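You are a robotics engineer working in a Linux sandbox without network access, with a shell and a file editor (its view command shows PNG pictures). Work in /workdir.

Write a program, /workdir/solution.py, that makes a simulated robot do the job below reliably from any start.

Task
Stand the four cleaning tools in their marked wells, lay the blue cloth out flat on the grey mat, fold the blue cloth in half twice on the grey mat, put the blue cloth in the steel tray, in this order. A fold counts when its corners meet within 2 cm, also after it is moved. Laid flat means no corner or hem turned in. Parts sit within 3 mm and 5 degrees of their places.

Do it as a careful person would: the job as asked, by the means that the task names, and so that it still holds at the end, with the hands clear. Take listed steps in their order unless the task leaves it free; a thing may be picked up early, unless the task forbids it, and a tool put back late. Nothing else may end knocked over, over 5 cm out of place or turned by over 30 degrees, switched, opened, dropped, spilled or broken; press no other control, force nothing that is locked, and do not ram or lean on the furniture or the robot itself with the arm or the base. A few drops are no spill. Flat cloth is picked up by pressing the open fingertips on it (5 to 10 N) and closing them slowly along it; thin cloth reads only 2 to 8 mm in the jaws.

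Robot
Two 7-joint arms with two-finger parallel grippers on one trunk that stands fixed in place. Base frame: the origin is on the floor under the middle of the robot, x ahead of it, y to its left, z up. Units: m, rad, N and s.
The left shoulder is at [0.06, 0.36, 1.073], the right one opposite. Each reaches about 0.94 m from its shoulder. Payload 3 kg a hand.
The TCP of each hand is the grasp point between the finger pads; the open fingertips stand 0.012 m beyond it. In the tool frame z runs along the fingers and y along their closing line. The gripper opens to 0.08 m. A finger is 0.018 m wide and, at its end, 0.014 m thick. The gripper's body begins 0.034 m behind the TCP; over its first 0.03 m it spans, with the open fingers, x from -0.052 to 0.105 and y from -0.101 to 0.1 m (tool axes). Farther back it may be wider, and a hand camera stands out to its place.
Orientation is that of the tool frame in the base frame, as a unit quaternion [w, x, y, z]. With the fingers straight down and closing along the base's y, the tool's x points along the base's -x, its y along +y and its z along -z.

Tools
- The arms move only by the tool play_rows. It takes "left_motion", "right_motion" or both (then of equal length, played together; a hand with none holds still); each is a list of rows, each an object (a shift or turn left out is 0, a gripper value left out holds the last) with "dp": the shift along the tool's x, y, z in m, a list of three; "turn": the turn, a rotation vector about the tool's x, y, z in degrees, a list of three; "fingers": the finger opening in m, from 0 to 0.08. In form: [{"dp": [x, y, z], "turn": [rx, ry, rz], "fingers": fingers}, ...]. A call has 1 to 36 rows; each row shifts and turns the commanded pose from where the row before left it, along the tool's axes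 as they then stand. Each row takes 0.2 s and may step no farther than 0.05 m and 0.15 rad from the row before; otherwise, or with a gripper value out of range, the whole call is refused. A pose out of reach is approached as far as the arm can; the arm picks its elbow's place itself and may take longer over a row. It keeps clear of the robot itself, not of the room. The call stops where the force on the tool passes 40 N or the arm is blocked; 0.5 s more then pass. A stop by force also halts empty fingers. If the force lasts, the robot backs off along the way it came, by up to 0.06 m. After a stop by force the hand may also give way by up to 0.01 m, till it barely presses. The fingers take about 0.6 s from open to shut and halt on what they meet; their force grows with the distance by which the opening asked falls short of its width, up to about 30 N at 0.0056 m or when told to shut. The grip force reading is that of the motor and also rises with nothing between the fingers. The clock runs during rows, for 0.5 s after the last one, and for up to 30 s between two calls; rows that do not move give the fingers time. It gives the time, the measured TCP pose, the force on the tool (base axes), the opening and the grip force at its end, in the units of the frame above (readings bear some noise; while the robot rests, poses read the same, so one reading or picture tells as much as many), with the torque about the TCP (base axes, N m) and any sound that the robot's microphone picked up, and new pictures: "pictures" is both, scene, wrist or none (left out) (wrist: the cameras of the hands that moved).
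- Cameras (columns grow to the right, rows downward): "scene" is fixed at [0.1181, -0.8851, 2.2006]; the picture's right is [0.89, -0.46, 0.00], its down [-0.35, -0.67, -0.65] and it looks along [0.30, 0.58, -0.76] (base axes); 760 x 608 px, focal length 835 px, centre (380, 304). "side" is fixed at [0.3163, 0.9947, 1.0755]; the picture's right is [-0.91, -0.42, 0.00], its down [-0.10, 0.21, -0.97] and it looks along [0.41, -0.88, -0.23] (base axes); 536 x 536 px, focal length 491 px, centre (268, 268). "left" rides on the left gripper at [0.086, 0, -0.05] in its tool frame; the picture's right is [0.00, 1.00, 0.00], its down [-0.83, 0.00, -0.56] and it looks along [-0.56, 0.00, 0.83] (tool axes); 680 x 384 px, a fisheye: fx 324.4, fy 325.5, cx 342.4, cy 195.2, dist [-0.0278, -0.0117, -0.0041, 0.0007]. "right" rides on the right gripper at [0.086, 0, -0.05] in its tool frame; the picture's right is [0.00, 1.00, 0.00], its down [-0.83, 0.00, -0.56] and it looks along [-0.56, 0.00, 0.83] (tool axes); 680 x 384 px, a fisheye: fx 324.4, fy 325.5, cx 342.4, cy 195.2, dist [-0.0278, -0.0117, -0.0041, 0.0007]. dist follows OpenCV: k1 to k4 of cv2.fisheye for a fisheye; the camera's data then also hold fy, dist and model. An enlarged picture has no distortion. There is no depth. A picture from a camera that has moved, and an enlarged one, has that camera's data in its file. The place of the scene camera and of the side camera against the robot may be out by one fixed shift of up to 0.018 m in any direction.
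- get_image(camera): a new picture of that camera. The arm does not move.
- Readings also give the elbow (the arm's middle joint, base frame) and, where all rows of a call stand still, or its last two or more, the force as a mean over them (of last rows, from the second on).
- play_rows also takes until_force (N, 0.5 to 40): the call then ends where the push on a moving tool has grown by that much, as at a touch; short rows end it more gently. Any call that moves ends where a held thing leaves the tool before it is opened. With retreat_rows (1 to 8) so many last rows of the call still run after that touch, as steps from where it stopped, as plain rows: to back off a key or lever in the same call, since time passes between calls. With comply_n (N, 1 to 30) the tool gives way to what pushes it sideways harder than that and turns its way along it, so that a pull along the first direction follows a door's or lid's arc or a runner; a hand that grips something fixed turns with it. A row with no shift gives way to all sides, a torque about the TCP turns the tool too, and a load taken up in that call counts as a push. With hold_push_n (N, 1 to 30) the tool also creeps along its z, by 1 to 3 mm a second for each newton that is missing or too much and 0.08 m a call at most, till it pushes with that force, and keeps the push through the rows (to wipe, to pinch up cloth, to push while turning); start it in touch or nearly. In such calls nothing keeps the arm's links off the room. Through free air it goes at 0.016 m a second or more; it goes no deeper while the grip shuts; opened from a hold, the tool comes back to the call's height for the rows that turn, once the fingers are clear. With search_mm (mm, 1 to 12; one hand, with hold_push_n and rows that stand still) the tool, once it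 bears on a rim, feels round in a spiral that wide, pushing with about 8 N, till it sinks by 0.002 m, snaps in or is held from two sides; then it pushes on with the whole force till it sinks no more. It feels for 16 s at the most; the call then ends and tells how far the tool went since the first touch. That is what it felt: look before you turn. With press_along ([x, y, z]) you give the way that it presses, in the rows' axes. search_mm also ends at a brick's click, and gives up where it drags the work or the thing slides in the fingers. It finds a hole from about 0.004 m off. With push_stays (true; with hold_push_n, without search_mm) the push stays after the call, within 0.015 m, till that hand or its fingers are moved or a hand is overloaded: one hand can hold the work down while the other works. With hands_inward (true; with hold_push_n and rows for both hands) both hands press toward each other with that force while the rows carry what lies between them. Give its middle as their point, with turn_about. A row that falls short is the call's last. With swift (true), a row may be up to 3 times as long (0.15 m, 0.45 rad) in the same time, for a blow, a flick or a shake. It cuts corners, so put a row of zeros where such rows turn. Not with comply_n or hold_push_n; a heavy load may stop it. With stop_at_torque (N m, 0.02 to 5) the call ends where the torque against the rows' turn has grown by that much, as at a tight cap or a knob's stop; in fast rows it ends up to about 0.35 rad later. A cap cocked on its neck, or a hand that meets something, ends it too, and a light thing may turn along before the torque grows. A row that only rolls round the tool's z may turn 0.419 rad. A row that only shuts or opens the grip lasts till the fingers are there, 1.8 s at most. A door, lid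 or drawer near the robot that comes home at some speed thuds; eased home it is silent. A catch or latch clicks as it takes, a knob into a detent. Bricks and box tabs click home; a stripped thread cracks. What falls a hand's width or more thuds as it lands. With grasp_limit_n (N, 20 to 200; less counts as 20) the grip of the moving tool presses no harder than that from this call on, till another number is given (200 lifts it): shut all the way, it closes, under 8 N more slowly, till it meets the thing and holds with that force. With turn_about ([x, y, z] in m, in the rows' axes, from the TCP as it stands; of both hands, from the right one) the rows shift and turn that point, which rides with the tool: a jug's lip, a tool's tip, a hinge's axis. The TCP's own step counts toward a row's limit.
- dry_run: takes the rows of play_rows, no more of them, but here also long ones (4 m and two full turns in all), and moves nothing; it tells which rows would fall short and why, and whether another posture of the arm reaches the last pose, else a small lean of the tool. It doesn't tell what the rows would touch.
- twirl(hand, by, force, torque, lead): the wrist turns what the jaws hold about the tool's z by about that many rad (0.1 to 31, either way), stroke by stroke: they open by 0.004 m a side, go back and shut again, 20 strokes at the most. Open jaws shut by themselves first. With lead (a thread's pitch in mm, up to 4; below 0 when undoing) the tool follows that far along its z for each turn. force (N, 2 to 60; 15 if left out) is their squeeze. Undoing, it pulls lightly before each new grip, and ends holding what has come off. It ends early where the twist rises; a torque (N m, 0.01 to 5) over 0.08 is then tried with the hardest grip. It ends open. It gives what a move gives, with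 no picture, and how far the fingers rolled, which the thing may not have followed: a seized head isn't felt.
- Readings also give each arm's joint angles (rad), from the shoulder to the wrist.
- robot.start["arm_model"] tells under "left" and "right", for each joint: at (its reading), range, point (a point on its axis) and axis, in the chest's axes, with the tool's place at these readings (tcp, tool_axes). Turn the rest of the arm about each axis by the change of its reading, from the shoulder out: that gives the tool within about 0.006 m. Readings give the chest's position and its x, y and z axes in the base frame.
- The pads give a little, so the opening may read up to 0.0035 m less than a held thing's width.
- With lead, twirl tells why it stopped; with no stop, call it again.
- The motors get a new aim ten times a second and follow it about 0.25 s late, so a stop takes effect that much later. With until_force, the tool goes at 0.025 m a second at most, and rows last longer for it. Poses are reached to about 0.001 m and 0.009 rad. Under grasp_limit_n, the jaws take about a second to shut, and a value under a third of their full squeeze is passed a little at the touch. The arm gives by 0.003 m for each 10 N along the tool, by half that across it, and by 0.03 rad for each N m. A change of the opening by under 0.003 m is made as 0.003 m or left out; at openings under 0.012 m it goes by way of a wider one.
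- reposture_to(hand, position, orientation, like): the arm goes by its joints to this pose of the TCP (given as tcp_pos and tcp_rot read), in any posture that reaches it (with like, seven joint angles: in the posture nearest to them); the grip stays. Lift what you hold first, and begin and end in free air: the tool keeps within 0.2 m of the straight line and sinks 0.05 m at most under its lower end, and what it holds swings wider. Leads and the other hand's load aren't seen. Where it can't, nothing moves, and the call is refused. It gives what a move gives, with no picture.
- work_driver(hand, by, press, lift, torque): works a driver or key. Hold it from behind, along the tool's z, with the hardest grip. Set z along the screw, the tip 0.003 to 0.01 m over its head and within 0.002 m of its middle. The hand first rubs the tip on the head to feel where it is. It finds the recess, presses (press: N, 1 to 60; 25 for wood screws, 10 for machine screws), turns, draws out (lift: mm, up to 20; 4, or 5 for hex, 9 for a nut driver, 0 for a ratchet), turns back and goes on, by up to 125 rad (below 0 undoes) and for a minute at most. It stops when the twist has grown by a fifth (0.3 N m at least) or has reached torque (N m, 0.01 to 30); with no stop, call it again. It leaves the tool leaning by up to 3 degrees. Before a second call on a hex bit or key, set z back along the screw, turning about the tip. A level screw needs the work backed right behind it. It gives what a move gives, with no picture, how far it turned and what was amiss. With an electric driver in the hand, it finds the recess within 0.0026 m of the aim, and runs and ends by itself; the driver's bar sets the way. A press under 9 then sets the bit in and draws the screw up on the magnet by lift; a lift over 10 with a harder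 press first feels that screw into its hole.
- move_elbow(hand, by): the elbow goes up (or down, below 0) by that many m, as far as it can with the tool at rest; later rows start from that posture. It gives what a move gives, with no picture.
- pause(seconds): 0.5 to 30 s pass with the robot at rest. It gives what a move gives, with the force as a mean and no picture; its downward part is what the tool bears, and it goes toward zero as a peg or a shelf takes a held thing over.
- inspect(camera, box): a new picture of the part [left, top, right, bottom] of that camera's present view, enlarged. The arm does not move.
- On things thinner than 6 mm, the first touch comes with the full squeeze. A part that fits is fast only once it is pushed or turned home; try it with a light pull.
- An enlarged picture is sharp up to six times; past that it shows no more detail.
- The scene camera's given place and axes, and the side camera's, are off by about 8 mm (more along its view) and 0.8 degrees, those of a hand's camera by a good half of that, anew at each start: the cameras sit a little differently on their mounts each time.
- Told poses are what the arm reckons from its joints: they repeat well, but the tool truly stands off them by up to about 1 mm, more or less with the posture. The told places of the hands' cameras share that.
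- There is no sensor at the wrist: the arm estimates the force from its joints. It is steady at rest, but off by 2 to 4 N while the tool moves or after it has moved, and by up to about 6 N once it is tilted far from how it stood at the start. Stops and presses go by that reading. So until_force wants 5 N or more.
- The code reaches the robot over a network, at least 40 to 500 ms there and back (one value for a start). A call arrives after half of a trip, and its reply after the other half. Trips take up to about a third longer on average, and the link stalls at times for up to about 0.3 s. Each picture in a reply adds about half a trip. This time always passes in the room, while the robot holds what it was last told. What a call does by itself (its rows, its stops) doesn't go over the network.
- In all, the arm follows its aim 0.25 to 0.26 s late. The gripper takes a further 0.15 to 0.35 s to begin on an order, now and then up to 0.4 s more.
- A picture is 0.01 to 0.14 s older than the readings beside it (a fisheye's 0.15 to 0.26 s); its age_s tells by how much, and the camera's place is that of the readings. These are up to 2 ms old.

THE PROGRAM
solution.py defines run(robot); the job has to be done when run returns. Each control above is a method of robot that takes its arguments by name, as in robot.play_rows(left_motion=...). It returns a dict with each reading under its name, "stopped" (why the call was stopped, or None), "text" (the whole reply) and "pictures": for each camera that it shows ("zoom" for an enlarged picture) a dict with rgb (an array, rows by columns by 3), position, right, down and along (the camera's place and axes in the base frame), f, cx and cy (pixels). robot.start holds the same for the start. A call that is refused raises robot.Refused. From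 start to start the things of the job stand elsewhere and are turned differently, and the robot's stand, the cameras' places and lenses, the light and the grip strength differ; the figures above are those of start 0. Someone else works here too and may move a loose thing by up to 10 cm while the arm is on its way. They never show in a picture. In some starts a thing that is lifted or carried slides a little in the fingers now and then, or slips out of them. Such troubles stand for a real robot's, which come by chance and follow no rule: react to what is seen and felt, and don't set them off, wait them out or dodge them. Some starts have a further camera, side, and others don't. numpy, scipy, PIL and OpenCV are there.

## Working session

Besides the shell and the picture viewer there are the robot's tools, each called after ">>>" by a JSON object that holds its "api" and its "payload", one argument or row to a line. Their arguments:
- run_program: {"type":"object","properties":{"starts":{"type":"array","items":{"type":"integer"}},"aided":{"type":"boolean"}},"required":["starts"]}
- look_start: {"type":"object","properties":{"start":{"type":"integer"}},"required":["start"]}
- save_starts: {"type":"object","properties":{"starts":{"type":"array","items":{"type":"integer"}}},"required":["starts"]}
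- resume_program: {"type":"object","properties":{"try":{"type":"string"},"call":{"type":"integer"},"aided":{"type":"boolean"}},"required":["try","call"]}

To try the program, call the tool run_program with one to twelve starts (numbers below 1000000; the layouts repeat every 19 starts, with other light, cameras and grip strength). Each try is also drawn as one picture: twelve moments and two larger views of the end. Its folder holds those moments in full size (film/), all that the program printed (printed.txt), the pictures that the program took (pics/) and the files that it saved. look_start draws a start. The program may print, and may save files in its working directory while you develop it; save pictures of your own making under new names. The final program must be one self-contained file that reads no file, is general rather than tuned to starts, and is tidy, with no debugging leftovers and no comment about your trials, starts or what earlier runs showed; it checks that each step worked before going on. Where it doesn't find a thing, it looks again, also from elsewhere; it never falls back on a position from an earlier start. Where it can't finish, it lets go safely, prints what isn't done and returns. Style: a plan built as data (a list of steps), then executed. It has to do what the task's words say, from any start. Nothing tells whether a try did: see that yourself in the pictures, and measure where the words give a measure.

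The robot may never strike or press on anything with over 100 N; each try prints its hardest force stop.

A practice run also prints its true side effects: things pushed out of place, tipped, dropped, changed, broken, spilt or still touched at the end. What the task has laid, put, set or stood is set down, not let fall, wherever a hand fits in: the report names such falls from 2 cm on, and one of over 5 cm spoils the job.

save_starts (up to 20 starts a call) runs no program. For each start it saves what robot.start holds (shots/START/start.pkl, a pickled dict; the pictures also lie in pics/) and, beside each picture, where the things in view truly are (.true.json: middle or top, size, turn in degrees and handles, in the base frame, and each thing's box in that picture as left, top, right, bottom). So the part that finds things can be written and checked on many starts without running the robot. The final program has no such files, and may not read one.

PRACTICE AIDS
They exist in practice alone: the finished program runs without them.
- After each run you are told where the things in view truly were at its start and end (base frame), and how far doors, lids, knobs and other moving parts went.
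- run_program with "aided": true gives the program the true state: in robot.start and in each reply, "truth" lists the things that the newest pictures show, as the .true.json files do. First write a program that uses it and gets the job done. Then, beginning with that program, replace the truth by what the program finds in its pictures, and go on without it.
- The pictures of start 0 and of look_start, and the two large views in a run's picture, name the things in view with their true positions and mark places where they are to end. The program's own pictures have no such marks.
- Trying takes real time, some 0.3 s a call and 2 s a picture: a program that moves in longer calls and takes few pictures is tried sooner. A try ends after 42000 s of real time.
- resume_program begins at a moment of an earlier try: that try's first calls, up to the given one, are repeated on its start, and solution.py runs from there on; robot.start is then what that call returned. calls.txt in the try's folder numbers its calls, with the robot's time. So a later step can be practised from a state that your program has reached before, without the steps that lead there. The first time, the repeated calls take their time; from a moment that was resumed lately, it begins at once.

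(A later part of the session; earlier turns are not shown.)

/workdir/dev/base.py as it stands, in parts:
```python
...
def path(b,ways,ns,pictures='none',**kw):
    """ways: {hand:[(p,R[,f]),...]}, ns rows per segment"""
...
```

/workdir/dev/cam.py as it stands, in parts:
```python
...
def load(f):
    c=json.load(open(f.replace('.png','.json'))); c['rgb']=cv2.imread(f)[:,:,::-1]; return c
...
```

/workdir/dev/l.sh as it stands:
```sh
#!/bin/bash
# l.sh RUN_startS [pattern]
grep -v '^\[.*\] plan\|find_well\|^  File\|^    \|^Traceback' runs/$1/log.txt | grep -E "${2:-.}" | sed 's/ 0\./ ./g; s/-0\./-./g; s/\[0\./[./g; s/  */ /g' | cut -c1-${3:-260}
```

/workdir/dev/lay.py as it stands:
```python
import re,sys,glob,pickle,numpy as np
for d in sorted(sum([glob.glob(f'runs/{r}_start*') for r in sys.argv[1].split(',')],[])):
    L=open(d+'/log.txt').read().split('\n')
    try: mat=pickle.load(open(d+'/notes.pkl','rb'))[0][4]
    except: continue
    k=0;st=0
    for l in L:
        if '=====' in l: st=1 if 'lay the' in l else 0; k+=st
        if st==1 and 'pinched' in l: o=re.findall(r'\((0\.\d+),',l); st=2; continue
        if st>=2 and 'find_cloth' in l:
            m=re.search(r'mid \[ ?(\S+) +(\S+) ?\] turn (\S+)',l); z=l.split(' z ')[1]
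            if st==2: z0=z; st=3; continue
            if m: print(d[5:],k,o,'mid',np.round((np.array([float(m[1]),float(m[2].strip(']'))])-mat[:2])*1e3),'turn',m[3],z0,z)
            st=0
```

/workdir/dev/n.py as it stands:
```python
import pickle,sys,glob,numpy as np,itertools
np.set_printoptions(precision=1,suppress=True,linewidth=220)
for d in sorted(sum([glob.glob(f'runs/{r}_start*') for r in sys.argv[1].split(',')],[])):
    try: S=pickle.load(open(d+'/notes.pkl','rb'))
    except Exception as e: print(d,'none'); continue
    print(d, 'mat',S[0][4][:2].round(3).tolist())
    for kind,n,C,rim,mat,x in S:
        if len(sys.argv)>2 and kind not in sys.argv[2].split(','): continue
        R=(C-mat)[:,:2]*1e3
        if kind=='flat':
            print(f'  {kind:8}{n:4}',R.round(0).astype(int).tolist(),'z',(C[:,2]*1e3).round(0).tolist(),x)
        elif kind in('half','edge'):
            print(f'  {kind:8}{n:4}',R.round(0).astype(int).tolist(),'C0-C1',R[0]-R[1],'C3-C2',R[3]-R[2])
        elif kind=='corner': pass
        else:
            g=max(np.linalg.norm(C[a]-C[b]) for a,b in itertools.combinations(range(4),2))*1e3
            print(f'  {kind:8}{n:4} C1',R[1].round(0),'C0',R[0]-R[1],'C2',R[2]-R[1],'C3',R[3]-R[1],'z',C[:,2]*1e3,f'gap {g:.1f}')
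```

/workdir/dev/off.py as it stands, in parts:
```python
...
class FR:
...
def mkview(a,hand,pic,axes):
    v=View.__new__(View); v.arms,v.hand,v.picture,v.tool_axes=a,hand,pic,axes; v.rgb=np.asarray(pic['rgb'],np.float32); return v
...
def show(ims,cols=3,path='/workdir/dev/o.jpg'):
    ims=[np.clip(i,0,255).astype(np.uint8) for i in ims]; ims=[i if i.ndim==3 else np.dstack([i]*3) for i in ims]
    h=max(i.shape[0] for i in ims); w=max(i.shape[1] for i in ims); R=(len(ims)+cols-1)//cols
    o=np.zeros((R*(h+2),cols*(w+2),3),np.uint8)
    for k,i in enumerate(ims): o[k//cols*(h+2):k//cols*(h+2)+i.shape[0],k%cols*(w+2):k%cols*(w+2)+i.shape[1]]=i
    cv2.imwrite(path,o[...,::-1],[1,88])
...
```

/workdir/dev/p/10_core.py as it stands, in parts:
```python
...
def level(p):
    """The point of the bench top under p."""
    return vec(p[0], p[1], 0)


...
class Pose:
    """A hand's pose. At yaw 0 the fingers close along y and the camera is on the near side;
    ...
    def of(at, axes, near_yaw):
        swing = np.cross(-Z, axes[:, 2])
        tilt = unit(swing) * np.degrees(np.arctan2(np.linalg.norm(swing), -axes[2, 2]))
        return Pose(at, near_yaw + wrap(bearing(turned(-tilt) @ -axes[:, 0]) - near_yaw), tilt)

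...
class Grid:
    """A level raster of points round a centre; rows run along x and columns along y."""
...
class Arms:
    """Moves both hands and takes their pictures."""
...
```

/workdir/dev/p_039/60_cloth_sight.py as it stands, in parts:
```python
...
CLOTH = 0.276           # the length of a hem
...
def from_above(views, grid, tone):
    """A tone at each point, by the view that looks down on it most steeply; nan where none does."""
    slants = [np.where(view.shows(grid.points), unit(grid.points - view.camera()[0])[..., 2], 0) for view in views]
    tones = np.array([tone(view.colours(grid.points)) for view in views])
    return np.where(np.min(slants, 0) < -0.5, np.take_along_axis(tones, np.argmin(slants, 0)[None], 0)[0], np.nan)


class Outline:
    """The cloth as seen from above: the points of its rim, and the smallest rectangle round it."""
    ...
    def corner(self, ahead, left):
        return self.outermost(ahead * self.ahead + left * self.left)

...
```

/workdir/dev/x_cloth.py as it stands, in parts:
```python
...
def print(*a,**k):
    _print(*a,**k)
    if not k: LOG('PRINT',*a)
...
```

>>> {"api": "run_program", "payload": {
  "starts": [38,39,40,41,42,43,44,45,46,47,48,49],
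  "aided": true
}}

```text
start 38: the program ran to its end; ended at 392 s after 183 calls; force stops 0; side effects: none; picture: runs/040_start38/film.png
truly, at the start (base frame, m): dust blower middle [0.562, 0.526, 0.797], turned 94.0 degrees; dropper bottle middle [0.863, 0.533, 0.785], turned 16.0 degrees; swab tube middle [0.634, 0.5, 0.789], turned -106.0 degrees; lens brush middle [0.76, 0.489, 0.791], turned -67.0 degrees; blue cloth middle [0.635, -0.203, 0.746], its own corners [[0.568, -0.313, 0.741], [0.723, -0.35, 0.741], [0.626, -0.121, 0.749], [0.561, -0.049, 0.741]], 51% lying open; grey mat top [0.718, 0.165, 0.742], turned -90.0 degrees; steel tray top [0.863, -0.16, 0.744], turned -90.0 degrees; steel tray middle [0.863, -0.16, 0.752], turned -90.0 degrees
truly, at the end (base frame, m): dust blower middle [0.825, 0.396, 0.803], turned 94.0 degrees; dropper bottle middle [0.751, 0.395, 0.791], turned 151.0 degrees; swab tube middle [0.684, 0.396, 0.795], turned -106.0 degrees; lens brush middle [0.622, 0.395, 0.798], turned 23.0 degrees; blue cloth middle [0.855, -0.159, 0.75], its own corners [[0.794, -0.089, 0.751], [0.798, -0.09, 0.752], [0.796, -0.093, 0.753], [0.798, -0.104, 0.751]], 25% lying open; grey mat top [0.718, 0.165, 0.742], turned -90.0 degrees; steel tray top [0.863, -0.16, 0.744], turned -90.0 degrees; steel tray middle [0.863, -0.16, 0.752], turned -90.0 degrees; thumb nut middle [0.788, 0.698, 0.746], turned 90.0 degrees
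The job is done.
END gap 15.5

start 39: the program ran to its end; ended at 591 s after 281 calls; force stops 0; side effects: none; picture: runs/040_start39/film.png
truly, at the start (base frame, m): dust blower middle [0.792, 0.562, 0.797], turned 124.0 degrees; dropper bottle middle [0.695, 0.59, 0.785], turned -121.0 degrees; swab tube middle [0.73, 0.542, 0.789], turned -91.0 degrees; lens brush middle [0.694, 0.522, 0.791], turned -84.0 degrees; blue cloth middle [0.565, -0.153, 0.746], its own corners [[0.492, -0.26, 0.741], [0.644, -0.306, 0.741], [0.561, -0.072, 0.749], [0.501, 0.004, 0.741]], 51% lying open; grey mat top [0.668, 0.215, 0.742], turned -90.0 degrees; steel tray top [0.813, -0.11, 0.744], turned -90.0 degrees; steel tray middle [0.813, -0.11, 0.752], turned -90.0 degrees
truly, at the end (base frame, m): dust blower middle [0.775, 0.445, 0.803], turned 124.0 degrees; dropper bottle middle [0.702, 0.445, 0.791], turned -123.0 degrees; swab tube middle [0.634, 0.445, 0.795], turned 89.0 degrees; lens brush middle [0.572, 0.445, 0.798], turned -83.0 degrees; blue cloth middle [0.811, -0.107, 0.754], its own corners [[0.747, -0.045, 0.755], [0.75, -0.047, 0.755], [0.745, -0.045, 0.756], [0.744, -0.058, 0.753]], 24% lying open; grey mat top [0.668, 0.215, 0.742], turned -90.0 degrees; steel tray top [0.813, -0.11, 0.744], turned -90.0 degrees; steel tray middle [0.813, -0.11, 0.752], turned -90.0 degrees; thumb nut middle [0.668, 0.748, 0.746], turned 90.0 degrees; thumb nut middle [0.738, 0.748, 0.746], turned 90.0 degrees
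Trouble: stopped in row 3 (left hand): the held thing left the tool; the commanded pose is now the measured one
Trouble: stopped in row 8 (left hand): the held thing left the tool; the commanded pose is now the measured one
Trouble: the corners of the second fold do not meet
Trouble: the cloth is not where it should be
Trouble: the cloth is not where it should be
Trouble: the cloth is not where it should be
Trouble: the cloth is not where it should be
Trouble: a pose is out of reach
Trouble: a pose is out of reach
Trouble: a pose is out of reach
Not done: lay the cloth out flat on the mat
Not done: fold the cloth in half
Not done: fold the cloth in half again
Not done: slide the cloth to the bench's edge
Not done: put the cloth in the tray
Not done: take the hands away
END gap 13.5

start 40: the program ran to its end; ended at 418 s after 184 calls; force stops 0; side effects: none; picture: runs/040_start40/film.png
truly, at the start (base frame, m): dust blower middle [0.591, 0.404, 0.797], turned 59.0 degrees; dropper bottle middle [0.826, 0.402, 0.785], turned -64.0 degrees; swab tube middle [0.75, 0.365, 0.789], turned -91.0 degrees; lens brush middle [0.688, 0.413, 0.791], turned -91.0 degrees; blue cloth middle [0.591, -0.299, 0.746], its own corners [[0.503, -0.394, 0.741], [0.647, -0.462, 0.741], [0.598, -0.218, 0.75], [0.55, -0.134, 0.741]], 50% lying open; grey mat top [0.718, 0.065, 0.742], turned -90.0 degrees; steel tray top [0.863, -0.26, 0.744], turned -90.0 degrees; steel tray middle [0.863, -0.26, 0.752], turned -90.0 degrees; thumb nut middle [0.718, 0.598, 0.746], turned 90.0 degrees
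truly, at the end (base frame, m): dust blower middle [0.826, 0.296, 0.803], turned 59.0 degrees; dropper bottle middle [0.752, 0.296, 0.791], turned -33.0 degrees; swab tube middle [0.684, 0.295, 0.795], turned -76.0 degrees; lens brush middle [0.622, 0.296, 0.798], turned -31.0 degrees; blue cloth middle [0.858, -0.263, 0.753], its own corners [[0.797, -0.197, 0.745], [0.8, -0.198, 0.746], [0.797, -0.193, 0.746], [0.797, -0.204, 0.748]], 25% lying open; grey mat top [0.718, 0.065, 0.742], turned -90.0 degrees; steel tray top [0.863, -0.26, 0.744], turned -90.0 degrees; thumb nut middle [0.718, 0.598, 0.746], turned 90.0 degrees; steel tray middle [0.863, -0.26, 0.752], turned -90.0 degrees; thumb nut middle [0.788, 0.598, 0.746], turned 90.0 degrees
The job is done.
END gap 11.2

start 41: the program ran to its end; ended at 403 s after 184 calls; force stops 0; side effects: none; picture: runs/040_start41/film.png
truly, at the start (base frame, m): dust blower middle [0.575, 0.518, 0.797], turned 129.0 degrees; dropper bottle middle [0.842, 0.517, 0.785], turned 152.0 degrees; swab tube middle [0.763, 0.512, 0.789], turned -84.0 degrees; lens brush middle [0.635, 0.493, 0.791], turned -96.0 degrees; blue cloth middle [0.601, -0.191, 0.746], its own corners [[0.514, -0.286, 0.741], [0.659, -0.353, 0.741], [0.609, -0.109, 0.749], [0.559, -0.026, 0.741]], 51% lying open; grey mat top [0.718, 0.165, 0.742], turned -90.0 degrees; steel tray top [0.863, -0.16, 0.744], turned -90.0 degrees
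truly, at the end (base frame, m): dust blower middle [0.825, 0.395, 0.803], turned 128.0 degrees; dropper bottle middle [0.752, 0.396, 0.791], turned 152.0 degrees; swab tube middle [0.684, 0.395, 0.795], turned -82.0 degrees; lens brush middle [0.622, 0.395, 0.798], turned -68.0 degrees; blue cloth middle [0.862, -0.159, 0.752], its own corners [[0.803, -0.089, 0.748], [0.805, -0.093, 0.749], [0.8, -0.094, 0.75], [0.798, -0.103, 0.749]], 24% lying open; grey mat top [0.718, 0.165, 0.742], turned -90.0 degrees; steel tray top [0.863, -0.16, 0.744], turned -90.0 degrees; thumb nut middle [0.718, 0.698, 0.746], turned 90.0 degrees; steel tray middle [0.863, -0.16, 0.752], turned -90.0 degrees
The job is done.
END gap 14.9

start 42: the program ran to its end; ended at 386 s after 187 calls; force stops 0; side effects: none; picture: runs/040_start42/film.png
truly, at the start (base frame, m): dust blower middle [0.569, 0.405, 0.797], turned 84.0 degrees; dropper bottle middle [0.563, 0.329, 0.785], turned 33.0 degrees; swab tube middle [0.782, 0.366, 0.789], turned -86.0 degrees; lens brush middle [0.655, 0.413, 0.791], turned -71.0 degrees; blue cloth middle [0.621, -0.3, 0.746], its own corners [[0.561, -0.414, 0.741], [0.718, -0.443, 0.741], [0.607, -0.22, 0.749], [0.539, -0.152, 0.741]], 51% lying open; grey mat top [0.718, 0.065, 0.742], turned -90.0 degrees; steel tray top [0.863, -0.26, 0.744], turned -90.0 degrees; thumb nut middle [0.718, 0.598, 0.746], turned 90.0 degrees; steel tray middle [0.863, -0.26, 0.752], turned -90.0 degrees; thumb nut middle [0.788, 0.598, 0.746], turned 90.0 degrees
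truly, at the end (base frame, m): dust blower middle [0.825, 0.295, 0.803], turned 83.0 degrees; dropper bottle middle [0.752, 0.295, 0.791], turned 34.0 degrees; swab tube middle [0.684, 0.296, 0.795], turned -86.0 degrees; lens brush middle [0.621, 0.295, 0.798], turned -40.0 degrees; blue cloth middle [0.861, -0.259, 0.752], its own corners [[0.798, -0.192, 0.746], [0.799, -0.191, 0.746], [0.796, -0.193, 0.748], [0.799, -0.207, 0.748]], 25% lying open; grey mat top [0.718, 0.065, 0.742], turned -90.0 degrees; steel tray top [0.863, -0.26, 0.744], turned -90.0 degrees; thumb nut middle [0.718, 0.598, 0.746], turned 90.0 degrees; steel tray middle [0.863, -0.26, 0.752], turned -90.0 degrees; thumb nut middle [0.788, 0.598, 0.746], turned 90.0 degrees
The job is done.
END gap 16.1

start 43: the program ran to its end; ended at 380 s after 181 calls; force stops 0; side effects: none; picture: runs/040_start43/film.png
truly, at the start (base frame, m): dust blower middle [0.397, 0.436, 0.797], turned -87.0 degrees; dropper bottle middle [0.774, 0.473, 0.785], turned 68.0 degrees; swab tube middle [0.562, 0.49, 0.789], turned -58.0 degrees; lens brush middle [0.464, 0.42, 0.791], turned -97.0 degrees; blue cloth middle [0.434, -0.216, 0.746], its own corners [[0.363, -0.328, 0.741], [0.521, -0.365, 0.741], [0.426, -0.135, 0.749], [0.362, -0.062, 0.741]], 51% lying open; grey mat top [0.568, 0.115, 0.742], turned -90.0 degrees; steel tray top [0.713, -0.21, 0.744], turned -90.0 degrees
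truly, at the end (base frame, m): dust blower middle [0.676, 0.345, 0.803], turned -87.0 degrees; dropper bottle middle [0.601, 0.345, 0.791], turned 68.0 degrees; swab tube middle [0.533, 0.345, 0.795], turned -57.0 degrees; lens brush middle [0.472, 0.345, 0.797], turned -82.0 degrees; blue cloth middle [0.71, -0.206, 0.75], its own corners [[0.646, -0.14, 0.745], [0.649, -0.141, 0.746], [0.645, -0.143, 0.747], [0.644, -0.153, 0.748]], 25% lying open; grey mat top [0.568, 0.115, 0.742], turned -90.0 degrees; steel tray top [0.713, -0.21, 0.744], turned -90.0 degrees; thumb nut middle [0.568, 0.648, 0.746], turned 90.0 degrees; steel tray middle [0.713, -0.21, 0.752], turned -90.0 degrees; thumb nut middle [0.638, 0.648, 0.746], turned 90.0 degrees
The job is done.
END gap 13.5

start 44: the program ran to its end; ended at 373 s after 182 calls; force stops 0; side effects: none; picture: runs/040_start44/film.png
truly, at the start (base frame, m): dust blower middle [0.577, 0.46, 0.797], turned 70.0 degrees; dropper bottle middle [0.649, 0.496, 0.785], turned -121.0 degrees; swab tube middle [0.854, 0.47, 0.789], turned -86.0 degrees; lens brush middle [0.751, 0.453, 0.791], turned -117.0 degrees; blue cloth middle [0.628, -0.226, 0.746], its own corners [[0.56, -0.337, 0.741], [0.716, -0.374, 0.741], [0.619, -0.144, 0.749], [0.555, -0.073, 0.741]], 52% lying open; grey mat top [0.768, 0.115, 0.742], turned -90.0 degrees; steel tray top [0.913, -0.21, 0.744], turned -90.0 degrees
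truly, at the end (base frame, m): dust blower middle [0.876, 0.346, 0.803], turned 68.0 degrees; dropper bottle middle [0.802, 0.346, 0.791], turned -61.0 degrees; swab tube middle [0.733, 0.345, 0.795], turned -26.0 degrees; lens brush middle [0.672, 0.345, 0.798], turned -57.0 degrees; blue cloth middle [0.89, -0.208, 0.748], its own corners [[0.826, -0.141, 0.745], [0.828, -0.144, 0.746], [0.824, -0.14, 0.747], [0.825, -0.153, 0.748]], 26% lying open; grey mat top [0.768, 0.115, 0.742], turned -90.0 degrees; steel tray top [0.913, -0.21, 0.744], turned -90.0 degrees; thumb nut middle [0.768, 0.648, 0.746], turned 90.0 degrees; steel tray middle [0.913, -0.21, 0.752], turned -90.0 degrees; thumb nut middle [0.838, 0.648, 0.746], turned 90.0 degrees
The job is done.
END gap 13.1

start 45: the program ran to its end; ended at 384 s after 186 calls; force stops 0; side effects: none; picture: runs/040_start45/film.png
truly, at the start (base frame, m): dust blower middle [0.524, 0.376, 0.797], turned -86.0 degrees; dropper bottle middle [0.614, 0.437, 0.785], turned 36.0 degrees; swab tube middle [0.744, 0.397, 0.789], turned -72.0 degrees; lens brush middle [0.681, 0.405, 0.791], turned -58.0 degrees; blue cloth middle [0.537, -0.288, 0.746], its own corners [[0.483, -0.405, 0.741], [0.641, -0.425, 0.741], [0.52, -0.208, 0.749], [0.447, -0.144, 0.741]], 51% lying open; grey mat top [0.618, 0.065, 0.742], turned -90.0 degrees; steel tray top [0.763, -0.26, 0.744], turned -90.0 degrees; steel tray middle [0.763, -0.26, 0.752], turned -90.0 degrees; thumb nut middle [0.618, 0.598, 0.746], turned 90.0 degrees; thumb nut middle [0.688, 0.598, 0.746], turned 90.0 degrees; leaflet middle [0.941, 0.214, 0.873], turned -82.0 degrees; thumb nut middle [0.758, 0.598, 0.746], turned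 90.0 degrees; glass trap chamber middle [0.833, 0.598, 0.775], turned -90.0 degrees
truly, at the end (base frame, m): dust blower middle [0.725, 0.295, 0.803], turned -85.0 degrees; dropper bottle middle [0.652, 0.295, 0.791], turned 126.0 degrees; swab tube middle [0.584, 0.296, 0.795], turned -72.0 degrees; lens brush middle [0.521, 0.295, 0.797], turned 2.0 degrees; blue cloth middle [0.762, -0.258, 0.751], its own corners [[0.699, -0.193, 0.747], [0.701, -0.194, 0.747], [0.694, -0.195, 0.747], [0.697, -0.206, 0.749]], 26% lying open; grey mat top [0.618, 0.065, 0.742], turned -90.0 degrees; steel tray top [0.763, -0.26, 0.744], turned -90.0 degrees; thumb nut middle [0.618, 0.598, 0.746], turned 90.0 degrees; steel tray middle [0.763, -0.26, 0.752], turned -90.0 degrees; thumb nut middle [0.688, 0.598, 0.746], turned 90.0 degrees
The job is done.
END gap 13.3

start 46: the program ran to its end; ended at 629 s after 309 calls; force stops 0; side effects: none; picture: runs/040_start46/film.png
truly, at the start (base frame, m): dust blower middle [0.487, 0.431, 0.797], turned 128.0 degrees; dropper bottle middle [0.734, 0.407, 0.785], turned 43.0 degrees; swab tube middle [0.601, 0.435, 0.789], turned -103.0 degrees; lens brush middle [0.631, 0.381, 0.791], turned -92.0 degrees; blue cloth middle [0.497, -0.282, 0.746], its own corners [[0.449, -0.404, 0.741], [0.609, -0.413, 0.741], [0.475, -0.204, 0.749], [0.398, -0.144, 0.741]], 51% lying open; grey mat top [0.618, 0.065, 0.742], turned -90.0 degrees; steel tray top [0.763, -0.26, 0.744], turned -90.0 degrees; steel tray middle [0.763, -0.26, 0.752], turned -90.0 degrees; thumb nut middle [0.618, 0.598, 0.746], turned 90.0 degrees; cooling plate middle [0.643, 0.698, 0.745], turned -90.0 degrees; thumb nut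 middle [0.688, 0.598, 0.746], turned 90.0 degrees
truly, at the end (base frame, m): dust blower middle [0.725, 0.295, 0.803], turned 128.0 degrees; dropper bottle middle [0.652, 0.295, 0.791], turned -173.0 degrees; swab tube middle [0.584, 0.294, 0.795], turned -103.0 degrees; lens brush middle [0.522, 0.295, 0.798], turned -1.0 degrees; blue cloth middle [0.527, 0.038, 0.745], its own corners [[0.555, -0.122, 0.748], [0.618, -0.078, 0.743], [0.574, 0.195, 0.743], [0.59, 0.153, 0.748]], 54% lying open; grey mat top [0.618, 0.065, 0.742], turned -90.0 degrees; steel tray top [0.763, -0.26, 0.744], turned -90.0 degrees; steel tray middle [0.763, -0.26, 0.752], turned -90.0 degrees; leaflet middle [0.959, 0.195, 0.873], turned -91.0 degrees
Trouble: stopped in row 3 (left hand): the held thing left the tool; the commanded pose is now the measured one
Trouble: stopped in row 3 (left hand): the held thing left the tool; the commanded pose is now the measured one
Trouble: the corners of the first fold do not meet
Trouble: the cloth is not all on the mat
Trouble: the cloth is not all on the mat
Trouble: the cloth is not all on the mat
Trouble: the cloth is not all on the mat
Not done: lay the cloth out flat on the mat
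Not done: fold the cloth in half
Not done: fold the cloth in half again
Not done: slide the cloth to the bench's edge
Not done: put the cloth in the tray
Not done: take the hands away
END gap 317.6

start 47: the program ran to its end; ended at 417 s after 179 calls; force stops 0; side effects: none; picture: runs/040_start47/film.png
truly, at the start (base frame, m): dust blower middle [0.561, 0.563, 0.797], turned -99.0 degrees; dropper bottle middle [0.784, 0.497, 0.785], turned -113.0 degrees; swab tube middle [0.84, 0.432, 0.789], turned -56.0 degrees; lens brush middle [0.601, 0.491, 0.791], turned -64.0 degrees; blue cloth middle [0.548, -0.184, 0.746], its own corners [[0.459, -0.277, 0.741], [0.601, -0.348, 0.741], [0.558, -0.103, 0.749], [0.511, -0.019, 0.741]], 51% lying open; grey mat top [0.668, 0.165, 0.742], turned -90.0 degrees; steel tray top [0.813, -0.16, 0.744], turned -90.0 degrees; steel tray middle [0.813, -0.16, 0.752], turned -90.0 degrees
truly, at the end (base frame, m): dust blower middle [0.775, 0.395, 0.803], turned -99.0 degrees; dropper bottle middle [0.702, 0.395, 0.791], turned -113.0 degrees; swab tube middle [0.634, 0.395, 0.795], turned -56.0 degrees; lens brush middle [0.572, 0.395, 0.798], turned -19.0 degrees; blue cloth middle [0.807, -0.163, 0.747], its own corners [[0.744, -0.1, 0.745], [0.747, -0.101, 0.746], [0.741, -0.092, 0.746], [0.744, -0.1, 0.748]], 27% lying open; grey mat top [0.668, 0.165, 0.742], turned -90.0 degrees; steel tray top [0.813, -0.16, 0.744], turned -90.0 degrees; thumb nut middle [0.668, 0.698, 0.746], turned 90.0 degrees; steel tray middle [0.813, -0.16, 0.752], turned -90.0 degrees; thumb nut middle [0.738, 0.698, 0.746], turned 90.0 degrees
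The job is done.
END gap 10.8

start 48: the program ran to its end; ended at 466 s after 202 calls; force stops 0; side effects: none; picture: runs/040_start48/film.png
truly, at the start (base frame, m): dust blower middle [0.597, 0.4, 0.797], turned 75.0 degrees; dropper bottle middle [0.857, 0.387, 0.785], turned -101.0 degrees; swab tube middle [0.799, 0.416, 0.789], turned -81.0 degrees; lens brush middle [0.753, 0.367, 0.791], turned -70.0 degrees; blue cloth middle [0.597, -0.276, 0.746], its own corners [[0.547, -0.396, 0.741], [0.706, -0.41, 0.741], [0.577, -0.198, 0.75], [0.503, -0.135, 0.741]], 51% lying open; grey mat top [0.718, 0.065, 0.742], turned -90.0 degrees; steel tray top [0.863, -0.26, 0.744], turned -90.0 degrees; thumb nut middle [0.718, 0.598, 0.746], turned 90.0 degrees
truly, at the end (base frame, m): dust blower middle [0.825, 0.296, 0.803], turned 74.0 degrees; dropper bottle middle [0.752, 0.295, 0.791], turned 49.0 degrees; swab tube middle [0.684, 0.295, 0.795], turned -65.0 degrees; lens brush middle [0.621, 0.296, 0.798], turned 20.0 degrees; blue cloth middle [0.863, -0.264, 0.75], its own corners [[0.804, -0.198, 0.745], [0.804, -0.2, 0.746], [0.798, -0.194, 0.747], [0.8, -0.206, 0.748]], 27% lying open; grey mat top [0.718, 0.065, 0.742], turned -90.0 degrees; steel tray top [0.863, -0.26, 0.744], turned -90.0 degrees; thumb nut middle [0.718, 0.598, 0.746], turned 90.0 degrees; steel tray middle [0.863, -0.26, 0.752], turned -90.0 degrees; thumb nut middle [0.788, 0.598, 0.746], turned 90.0 degrees
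Trouble: stopped in row 13 (left hand): the held thing left the tool; the commanded pose is now the measured one
The job is done.
END gap 12.2

start 49: the program ran to its end; ended at 433 s after 198 calls; force stops 0; side effects: none; picture: runs/040_start49/film.png
truly, at the start (base frame, m): dust blower middle [0.499, 0.408, 0.797], turned 115.0 degrees; dropper bottle middle [0.567, 0.418, 0.785], turned 75.0 degrees; swab tube middle [0.844, 0.401, 0.789], turned -60.0 degrees; lens brush middle [0.719, 0.486, 0.791], turned -106.0 degrees; blue cloth middle [0.551, -0.213, 0.746], its own corners [[0.476, -0.318, 0.741], [0.627, -0.367, 0.741], [0.552, -0.127, 0.746], [0.489, -0.054, 0.743]], 51% lying open; grey mat top [0.668, 0.115, 0.742], turned -90.0 degrees; steel tray top [0.813, -0.21, 0.744], turned -90.0 degrees; steel tray middle [0.813, -0.21, 0.752], turned -90.0 degrees
truly, at the end (base frame, m): dust blower middle [0.775, 0.346, 0.803], turned 115.0 degrees; dropper bottle middle [0.702, 0.345, 0.791], turned -120.0 degrees; swab tube middle [0.634, 0.345, 0.795], turned -55.0 degrees; lens brush middle [0.572, 0.345, 0.797], turned -106.0 degrees; blue cloth middle [0.806, -0.212, 0.747], its own corners [[0.737, -0.148, 0.746], [0.742, -0.149, 0.746], [0.744, -0.147, 0.747], [0.752, -0.167, 0.759]], 27% lying open; grey mat top [0.668, 0.115, 0.742], turned -90.0 degrees; steel tray top [0.813, -0.21, 0.744], turned -90.0 degrees; thumb nut middle [0.668, 0.648, 0.746], turned 90.0 degrees; steel tray middle [0.813, -0.21, 0.752], turned -90.0 degrees; thumb nut middle [0.738, 0.648, 0.746], turned 90.0 degrees
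Trouble: stopped in row 3 (left hand): the held thing left the tool; the commanded pose is now the measured one
The job is done.
END gap 27.5
```

```bash
cd /workdir; python3 dev/lay.py 040; python3 dev/n.py 040 flat,half | grep -v mat | cut -c1-150;  for s in 39 46 49; do python3 dev/n.py 040 packet | grep -A4 "start$s"; done
```

```text
040_start38 1 ['0.0021', '0.0021'] mid [-14. -18.] turn 2.1 [3.0, 3.0, 3.0, 3.0] [3.0, 3.0, 3.0, 3.0]
040_start39 1 ['0.0028', '0.0023'] mid [-12. -19.] turn 1.4 [3.0, 3.0, 3.0, 3.0] [3.0, 3.0, 3.0, 3.0]
040_start40 1 ['0.002', '0.002'] mid [-15. -20.] turn 2.0 [3.0, 3.0, 3.0, 3.0] [3.0, 3.0, 3.0, 3.0]
040_start41 1 ['0.0022', '0.0022'] mid [-15. -21.] turn 1.3 [3.0, 3.0, 3.0, 3.0] [3.0, 3.0, 3.0, 3.0]
040_start42 1 ['0.0019', '0.0022'] mid [-15. -20.] turn 1.3 [3.0, 3.0, 3.0, 3.0] [3.0, 3.0, 3.0, 3.0]
040_start43 1 ['0.0022', '0.0022'] mid [-16. -19.] turn 1.6 [3.0, 3.0, 3.0, 3.0] [3.0, 3.0, 3.0, 3.0]
040_start44 1 ['0.002', '0.002'] mid [-13. -21.] turn 1.0 [3.0, 3.0, 3.0, 3.0] [3.0, 3.0, 3.0, 3.0]
040_start45 1 ['0.0025', '0.0022'] mid [-15. -19.] turn 1.1 [3.0, 3.0, 3.0, 3.0] [3.0, 3.0, 3.0, 3.0]
040_start46 1 ['0.002', '0.002'] mid [-14. -18.] turn 2.8 [3.0, 3.0, 3.0, 3.0] [3.0, 3.0, 3.0, 3.0]
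040_start46 2 ['0.0025', '0.0022'] mid [-80. -38.] turn 2.9 [9.0, 3.0, 3.0, 7.0] [9.0, 3.0, 3.0, 6.0]
040_start46 3 ['0.0028', '0.0025'] mid [-84. -29.] turn 4.1 [7.0, 3.0, 3.0, 7.0] [7.0, 3.0, 3.0, 8.0]
040_start46 4 ['0.0025', '0.0025'] mid [-85. -31.] turn 4.5 [7.0, 3.0, 3.0, 9.0] [8.0, 3.0, 3.0, 8.0]
040_start47 1 ['0.002', '0.002'] mid [-16. -22.] turn 1.6 [3.0, 3.0, 3.0, 3.0] [3.0, 3.0, 3.0, 3.0]
040_start48 1 ['0.0022', '0.0022'] mid [-15. -19.] turn 1.8 [3.0, 3.0, 3.0, 3.0] [3.0, 3.0, 3.0, 3.0]
040_start49 1 ['0.0061', '0.0019'] mid [-18. -15.] turn 3.3 [3.0, 3.0, 3.0, 15.0] [3.0, 3.0, 3.0, 13.0]
  flat     131 [[-143, -161], [124, -151], [111, 124], [-159, 108]] z [3.0, 3.0, 3.0, 3.0] [[90, 92, 92, 96]]
  half     141 [[-29, -165], [-28, -167], [-24, 108], [-29, 109]] C0-C1 [-1.  2.] C3-C2 [-5.  1.]
  flat     200 [[-145, -161], [122, -154], [113, 122], [-156, 109]] z [3.0, 3.0, 3.0, 3.0] [[88, 94, 94, 94]]
  half     210 [[-29, -164], [-29, -165], [-26, 112], [-30, 111]] C0-C1 [0. 1.] C3-C2 [-4. -1.]
  flat     133 [[-144, -164], [123, -154], [112, 122], [-159, 107]] z [3.0, 3.0, 3.0, 3.0] [[88, 94, 92, 92]]
  half     143 [[-29, -166], [-29, -166], [-25, 110], [-30, 109]] C0-C1 [0. 0.] C3-C2 [-5. -1.]
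  flat     135 [[-145, -162], [122, -156], [113, 119], [-157, 107]] z [3.0, 3.0, 3.0, 3.0] [[88, 94, 96, 94]]
  half     145 [[-30, -165], [-28, -164], [-26, 110], [-29, 110]] C0-C1 [-2. -1.] C3-C2 [-3.  0.]
  flat     136 [[-146, -162], [120, -156], [112, 120], [-158, 107]] z [3.0, 3.0, 3.0, 3.0] [[88, 92, 92, 92]]
  half     147 [[-31, -165], [-30, -167], [-24, 109], [-28, 109]] C0-C1 [-1.  2.] C3-C2 [-4.  0.]
  flat     131 [[-147, -160], [120, -153], [111, 123], [-158, 110]] z [3.0, 3.0, 3.0, 3.0] [[88, 94, 94, 96]]
  half     142 [[-31, -164], [-32, -166], [-24, 110], [-29, 110]] C0-C1 [1. 2.] C3-C2 [-5.  0.]
  flat     130 [[-145, -162], [122, -157], [114, 119], [-156, 107]] z [3.0, 3.0, 3.0, 3.0] [[90, 94, 94, 92]]
  half     141 [[-30, -167], [-29, -169], [-22, 107], [-26, 106]] C0-C1 [-1.  2.] C3-C2 [-4. -1.]
  flat     134 [[-147, -160], [120, -155], [113, 121], [-158, 109]] z [3.0, 3.0, 3.0, 3.0] [[90, 96, 96, 96]]
  half     144 [[-31, -164], [-30, -166], [-24, 110], [-30, 109]] C0-C1 [-1.  2.] C3-C2 [-6. -1.]
  flat     198 [[-146, -163], [78, -140], [111, 123], [-160, 107]] z [3.0, 3.0, 3.0, 3.0] [[88, 92, 106, 96]]
  half     209 [[-60, -188], [1, -164], [-27, 112], [-29, 80]] C0-C1 [-61. -24.] C3-C2 [ -2. -32.]
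  flat     130 [[-146, -164], [120, -157], [112, 119], [-160, 106]] z [3.0, 3.0, 3.0, 3.0] [[90, 90, 96, 92]]
  half     140 [[-32, -166], [-31, -168], [-23, 109], [-29, 108]] C0-C1 [-1.  2.] C3-C2 [-6. -1.]
  flat     150 [[-144, -160], [123, -152], [113, 124], [-158, 108]] z [3.0, 3.0, 3.0, 3.0] [[90, 94, 94, 94]]
  half     160 [[-30, -164], [-28, -166], [-23, 110], [-28, 109]] C0-C1 [-2.  2.] C3-C2 [-5. -1.]
  flat     146 [[-144, -161], [123, -146], [103, 129], [-163, 101]] z [3.0, 3.0, 3.0, 13.0] [[90, 96, 92, 96]]
  half     157 [[-30, -165], [-29, -167], [-25, 108], [-45, 94]] C0-C1 [-1.  2.] C3-C2 [-20. -14.]
runs/040_start39 mat [0.67, 0.216]
  packet   226 C1 [ -29. -164.] C0 [1. 1.] C2 [ 5. -5.] C3 [-1.  4.] z [ 3.  4.  5. 10.] gap 11.9
  packet   236 C1 [-105. -564.] C0 [1. 0.] C2 [-1. -6.] C3 [3. 1.] z [-4. -3. -4.  5.] gap 12.1
  packet   240 C1 [-105. -564.] C0 [1. 0.] C2 [-1. -6.] C3 [3. 1.] z [-4. -3. -4.  5.] gap 12.1
  packet   250 C1 [  80. -263.] C0 [-3.  2.] C2 [-5.  2.] C3 [ -6. -11.] z [15. 15. 16. 13.] gap 13.5
runs/040_start46 mat [0.618, 0.065]
runs/040_start47 mat [0.668, 0.166]
  packet   154 C1 [ -31. -166.] C0 [0. 1.] C2 [  3. -12.] C3 [-1. -5.] z [3. 4. 3. 9.] gap 13.3
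  packet   164 C1 [ -96. -560.] C0 [2. 0.] C2 [-8. -9.] C3 [-5. -3.] z [-3. -2. -5.  3.] gap 13.6
  packet   168 C1 [ -96. -560.] C0 [2. 0.] C2 [-8. -9.] C3 [-5. -3.] z [-3. -2. -5.  3.] gap 13.6
runs/040_start49 mat [0.669, 0.115]
  packet   173 C1 [ -29. -160.] C0 [ 1. -1.] C2 [ -3. -10.] C3 [-13.  11.] z [ 3.  4.  4. 19.] gap 27.7
  packet   183 C1 [ -95. -567.] C0 [0. 0.] C2 [-10.  -3.] C3 [ 2. 12.] z [-8. -7. -6. 13.] gap 27.0
  packet   187 C1 [ -95. -567.] C0 [0. 0.] C2 [-10.  -3.] C3 [ 2. 12.] z [-8. -7. -6. 13.] gap 27.0
  packet   197 C1 [  73. -264.] C0 [-5.  1.] C2 [2. 2.] C3 [ 10. -18.] z [ 6.  6.  7. 19.] gap 27.5
```

```bash
cd /workdir; dev/l.sh 040_start46 '' 230 | sed -n '/fold the cloth in half/,$p' | head -12; dev/l.sh 040_start39 '' 230 | sed -n '/clamp_corner/,$p' | head -4; dev/l.sh 040_start49 'pinched|STOP|====' 130
```

```text
[198 393s] ===== fold the cloth in half
[203 407s] pinched [(0.0022, np.float64(0.0148)), (0.002, np.float64(0.0158))]
[209 423s] find_cloth (V209, V209) O(mid [.534 .0259] turn 1.4 size [163.7, 298.4] area .561 whole True) | true corners to rim [-1.1, -1.1, -.9, 8.0] sides [65.6, 277.4, 32.1, 269.8] diag [301.8, 245.8] z [6.0, 3.0, 3.0, 4.0]
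[209 423s] NOTE (half, (92, 98)) | true [[558.0, -123.0, 6.0], [619.0, -99.0, 3.0], [591.0, 177.0, 3.0], [589.0, 145.0, 4.0]]
[209 423s] PRINT Trouble: the corners of the first fold do not meet
[211 426s] find_cloth (V211, V211) O(mid [.5323 .0257] turn 1.6 size [165.6, 299.8] area .571 whole True) | true corners to rim [-.6, -1.8, .1, 7.6] sides [65.6, 277.4, 32.1, 269.8] diag [301.8, 245.8] z [6.0, 3.0, 3.0, 4.0]
[211 426s] PRINT Trouble: the cloth is not all on the mat
[211 426s] ===== lay the cloth out flat on the mat
[214 431s] find_cloth (V214) O(mid [.5369 .0249] turn .4 size [159.7, 298.2] area .545 whole True) | true corners to rim [1.0, -2.5, -4.0, 8.3] sides [65.6, 277.4, 32.1, 269.8] diag [301.8, 245.8] z [6.0, 3.0, 3.0, 4.0]
[214 431s] hem [[127.9, -23.8, 4.0], [89.9, -12.2, 6.0]]
[222 444s] find_cloth (V222, V222) O(mid [.5992 .0298] turn -4.4 size [162.5, 302.0] area .555 whole True) | true corners to rim [-.5, -1.3, -1.2, 9.1] sides [69.3, 277.0, 30.6, 274.0] diag [304.6, 247.2] z [6.0, 3.0, 3.0, 4.0]
[222 444s] hem [[130.4, -25.1, 4.0], [90.7, -25.5, 6.0]]
[243 509s] clamp_corner () -> .1753 
[250 525s] find_cloth (V250) O(mid [ .8287 -.1065] turn 4.0 size [168.0, 139.4] area .260 whole True) | true corners to rim [-1.6, 1.7, -2.4, -.2] sides [3.6, 5.5, 13.4, 13.5] diag [2.2, 12.7] z [15.0, 15.0, 16.0, 13.0]
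[250 525s] NOTE (packet, O(mid [ .8287 -.1065] turn 4.0 size [168.0, 139.4] area .260 whole True)) | true [[747.0, -45.0, 15.0], [750.0, -47.0, 15.0], [745.0, -45.0, 16.0], [744.0, -58.0, 13.0]]
[250 525s] PRINT Trouble: the corners of the second fold do not meet
[0 0s] ===== find the mat and the wells
[14 30s] ===== stand the four tools in their wells
[34 75s] STOP stopped in row 10 (left hand): the force on the tool changed by as much as was asked; the commanded pose now l
[45 96s] STOP stopped in row 3 (left hand): the held thing left the tool; the commanded pose is now the measured one
[47 100s] ===== stand the four tools in their wells
[67 139s] STOP stopped in row 9 (left hand): the force on the tool changed by as much as was asked; the commanded pose now li
[105 209s] ===== set the right camera by the mat
[115 230s] ===== lay the cloth out flat on the mat
[131 270s] pinched [(0.0061, np.float64(0.0141)), (0.0019, np.float64(0.0142))]
[146 302s] ===== fold the cloth in half
[150 307s] STOP stopped in row 9 (right hand): the held thing left the tool; the commanded pose is now the measured one
[151 315s] pinched [(0.0019, np.float64(0.016)), (0.0019, np.float64(0.0162))]
[157 332s] ===== fold the cloth in half again
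[161 342s] pinched [(0.0045, np.float64(0.016))]
[173 365s] ===== slide the cloth to the bench's edge
[183 391s] ===== put the cloth in the tray
[197 430s] ===== take the hands away
```

```bash
cd /workdir/dev; cat > top.py <<'E'
from off import *
def top(views,mid,r=0.19,step=0.0006):
    g=Grid(level(mid)+0.003*Z,r,r,step)
    im=np.dstack([np.nan_to_num(from_above(views,g,lambda c,k=k:c[...,k])) for k in range(3)])
    return (im*150)[::-1,::-1]
def loadall(run):
    import json,os
    out={}; files=[]
    for f in sorted(glob.glob(f'/workdir/runs/{run}/pics/*.json')):
        if f.endswith('.true.json'): continue
        j=json.load(open(f)); files.append([f[:-5]+'.png',np.r_[j['position'],j['along'],j['f']/1000]])
    for d in pickle.load(open(f'/workdir/runs/{run}/views.pkl','rb')):
        key=np.r_[d['pic']['position'],d['pic']['along'],d['pic']['f']/1000]
        c=[f for f in files if abs(f[1]-key).max()<1e-5]
        if not c or not os.path.exists(c[0][0]): continue
        files=[f for f in files if f is not c[0]]
        a=Arms(FR({})); a.mount=d['mount']; a.grey=d['grey']; a.bench_height=d['bench']
        v=mkview(a,d['hand'],{**d['pic'],'rgb':cv2.imread(c[0][0])[...,::-1]},d['axes']); v.pose=Pose.of(d['at'],d['axes'],d['yaw']); v.truth=d['truth']; v.n=d['n']; v.file=c[0][0]; out.setdefault(d['n'],[]).append(v)
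    return out
def mat_of(run): return pickle.load(open(f'/workdir/runs/{run}/notes.pkl','rb'))[0][4]
E
cat > t9.py <<'E'
from top import *
A=loadall('040_start46');B=loadall('040_start49');C=loadall('040_start39')
print([k for k in A if k>170][:5],[k for k in B if k>120][:5])
show([top(A[198],mat_of('040_start46')),top(B[146],mat_of('040_start49')),B[146][0].rgb,C[250][0].rgb],2)
E
python3 t9.py
```

```text
[175, 189, 198, 209, 211] [126, 138, 146, 157, 163]
```

View /workdir/dev/o.jpg

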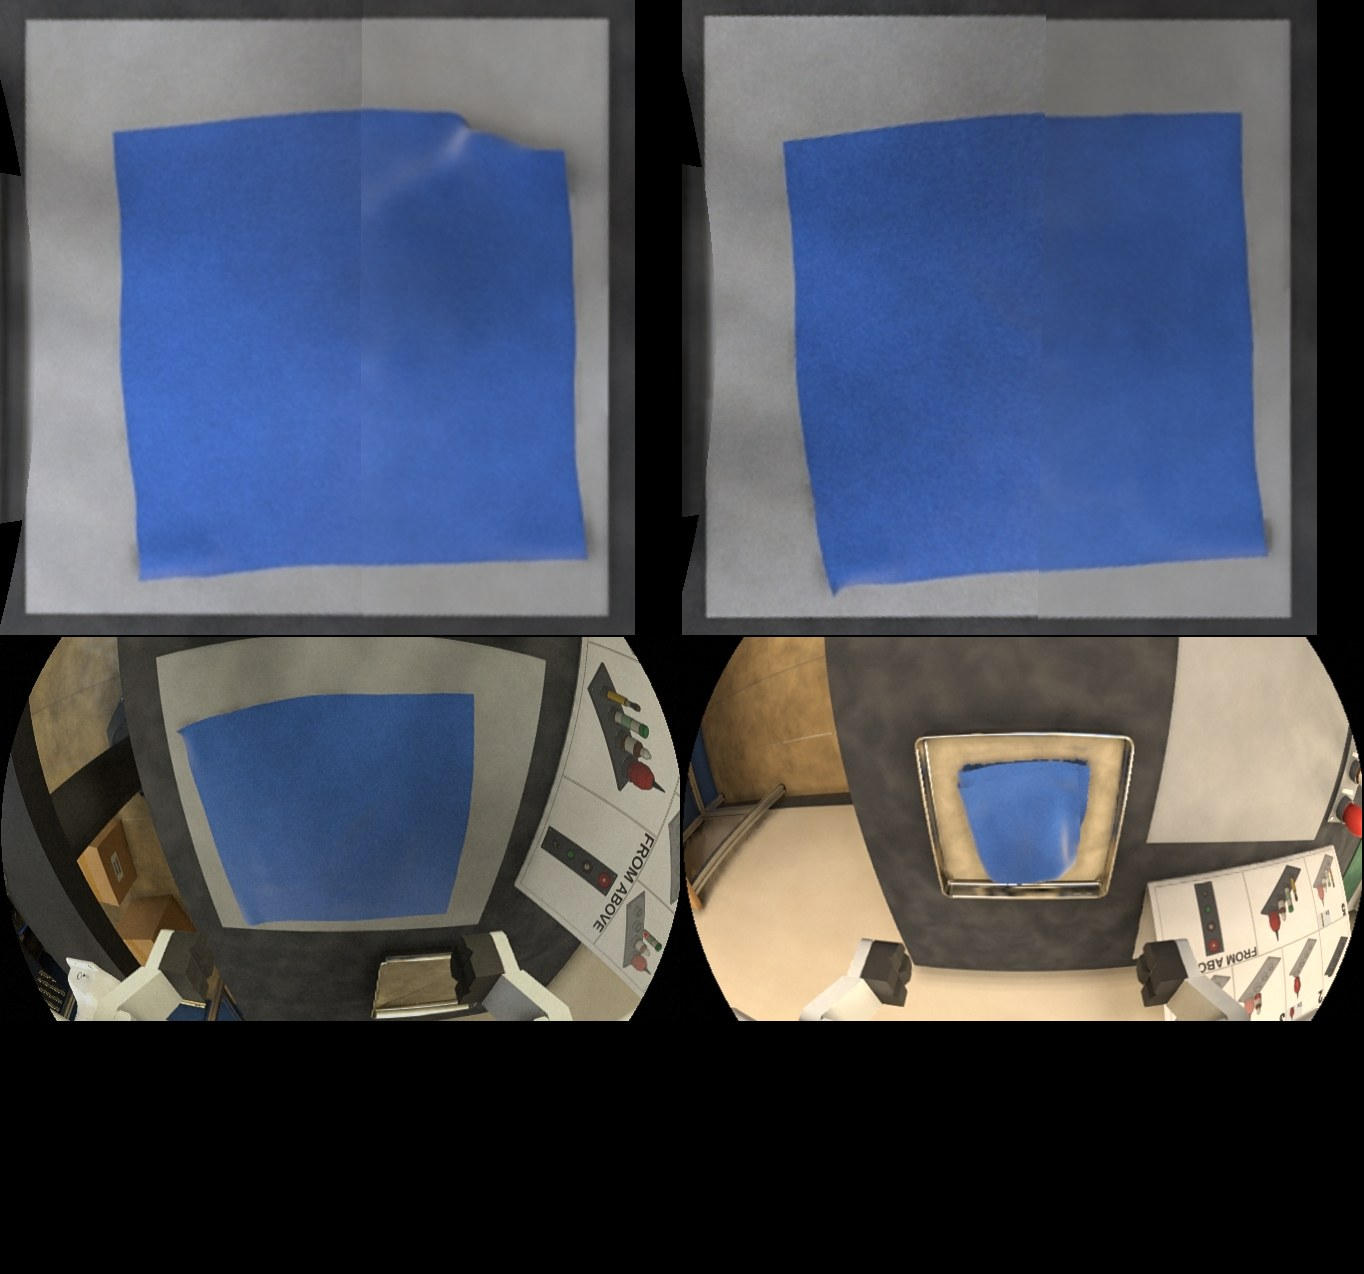

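```bash
cd /workdir/dev; cat > t9.py <<'E'
from off import *
for d in sorted(glob.glob('/workdir/runs/039_start*/notes.pkl')+glob.glob('/workdir/runs/040_start*/notes.pkl')):
    for kind,n,C,rim,mat,x in pickle.load(open(d,'rb')):
        if kind!='flat': continue
        o=Outline(rim.astype(float),True,[])
        cs=np.array([o.corner(a,l) for a,l in((-1,-1),(1,-1),(1,1),(-1,1))])
        q=cs[:,:2].astype('f4'); dev=np.array([cv2.pointPolygonTest(q,(float(p[0]),float(p[1])),True) for p in rim])
        print(d[14:25],n,'sides',(np.linalg.norm(cs-np.roll(cs,-1,0),axis=1)*1e3).round(0),'in %.1f out %.1f'%(dev.max()*1e3,-dev.min()*1e3),'area %.3f'%(o.area/CLOTH**2),x[0],(C[:,2]*1e3).round(0))
E
python3 t9.py
```

```text
039_start19 155 sides [268. 272. 268. 273.] in 10.0 out 8.9 area 0.960 [70, 92, 94, 94] [3. 3. 3. 3.]
039_start20 212 sides [267. 275. 270. 271.] in 5.5 out 8.8 area 0.976 [88, 94, 92, 98] [3. 3. 3. 3.]
039_start21 156 sides [269. 274. 265. 263.] in 4.5 out 11.1 area 0.964 [88, 100, 94, 96] [ 3.  3.  3. 10.]
039_start22 130 sides [267. 271. 267. 266.] in 2.1 out 8.4 area 0.953 [92, 90, 96, 92] [3. 3. 3. 3.]
039_start24 129 sides [265. 274. 269. 265.] in 5.2 out 7.3 area 0.957 [88, 96, 94, 90] [3. 3. 3. 3.]
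039_start24 154 sides [137. 135. 142. 135.] in 2.4 out 6.1 area 0.262 [100, 102, 96, 106] [ 4.  5.  6. 10.]
039_start25 160 sides [266. 275. 270. 271.] in 5.5 out 7.4 area 0.971 [86, 90, 94, 92] [3. 3. 3. 3.]
039_start26 214 sides [266. 275. 268. 267.] in 4.3 out 8.7 area 0.969 [80, 96, 92, 92] [9. 3. 3. 3.]
039_start27 222 sides [265. 274. 269. 269.] in 4.5 out 7.2 area 0.963 [86, 92, 96, 92] [3. 3. 3. 3.]
039_start28 187 sides [267. 275. 270. 269.] in 5.0 out 8.2 area 0.973 [88, 92, 90, 94] [3. 3. 3. 3.]
039_start33 131 sides [265. 272. 268. 267.] in 3.9 out 7.3 area 0.955 [90, 92, 92, 96] [3. 3. 3. 3.]
039_start37 132 sides [266. 272. 268. 270.] in 7.0 out 7.7 area 0.956 [74, 94, 94, 94] [3. 3. 3. 3.]
039_start37 157 sides [138. 135. 141. 132.] in 2.1 out 4.2 area 0.255 [96, 100, 94, 102] [3. 4. 5. 9.]
039_start37 194 sides [249. 134. 175. 152.] in 10.7 out 18.8 area 0.400 [70, 148, 78, 92] [ 8.  4.  3. 10.]
039_start37 259 sides [243. 169. 153. 267.] in 17.5 out 13.8 area 0.574 [88, 94, 100, 120] [13.  7.  5. 12.]
040_start38 131 sides [265. 271. 268. 265.] in 4.3 out 7.9 area 0.954 [90, 92, 92, 96] [3. 3. 3. 3.]
040_start39 200 sides [265. 273. 266. 267.] in 4.4 out 8.4 area 0.957 [88, 94, 94, 94] [3. 3. 3. 3.]
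040_start40 133 sides [264. 273. 270. 268.] in 5.0 out 8.3 area 0.958 [88, 94, 92, 92] [3. 3. 3. 3.]
040_start41 135 sides [264. 272. 267. 267.] in 4.5 out 8.7 area 0.955 [88, 94, 96, 94] [3. 3. 3. 3.]
040_start42 136 sides [264. 273. 268. 265.] in 3.3 out 8.0 area 0.955 [88, 92, 92, 92] [3. 3. 3. 3.]
040_start43 131 sides [265. 272. 268. 265.] in 4.4 out 7.3 area 0.954 [88, 94, 94, 96] [3. 3. 3. 3.]
040_start44 130 sides [264. 273. 269. 265.] in 4.3 out 8.7 area 0.956 [90, 94, 94, 92] [3. 3. 3. 3.]
040_start45 134 sides [265. 272. 268. 266.] in 4.0 out 7.6 area 0.958 [90, 96, 96, 96] [3. 3. 3. 3.]
040_start46 198 sides [244. 269. 268. 267.] in 3.9 out 21.2 area 0.942 [88, 92, 106, 96] [3. 3. 3. 3.]
040_start47 130 sides [264. 274. 268. 267.] in 4.6 out 7.3 area 0.958 [90, 90, 96, 92] [3. 3. 3. 3.]
040_start48 150 sides [265. 273. 269. 266.] in 3.4 out 7.5 area 0.960 [90, 94, 94, 94] [3. 3. 3. 3.]
040_start49 146 sides [264. 274. 271. 261.] in 3.7 out 8.6 area 0.961 [90, 96, 92, 96] [ 3.  3.  3. 13.]
```

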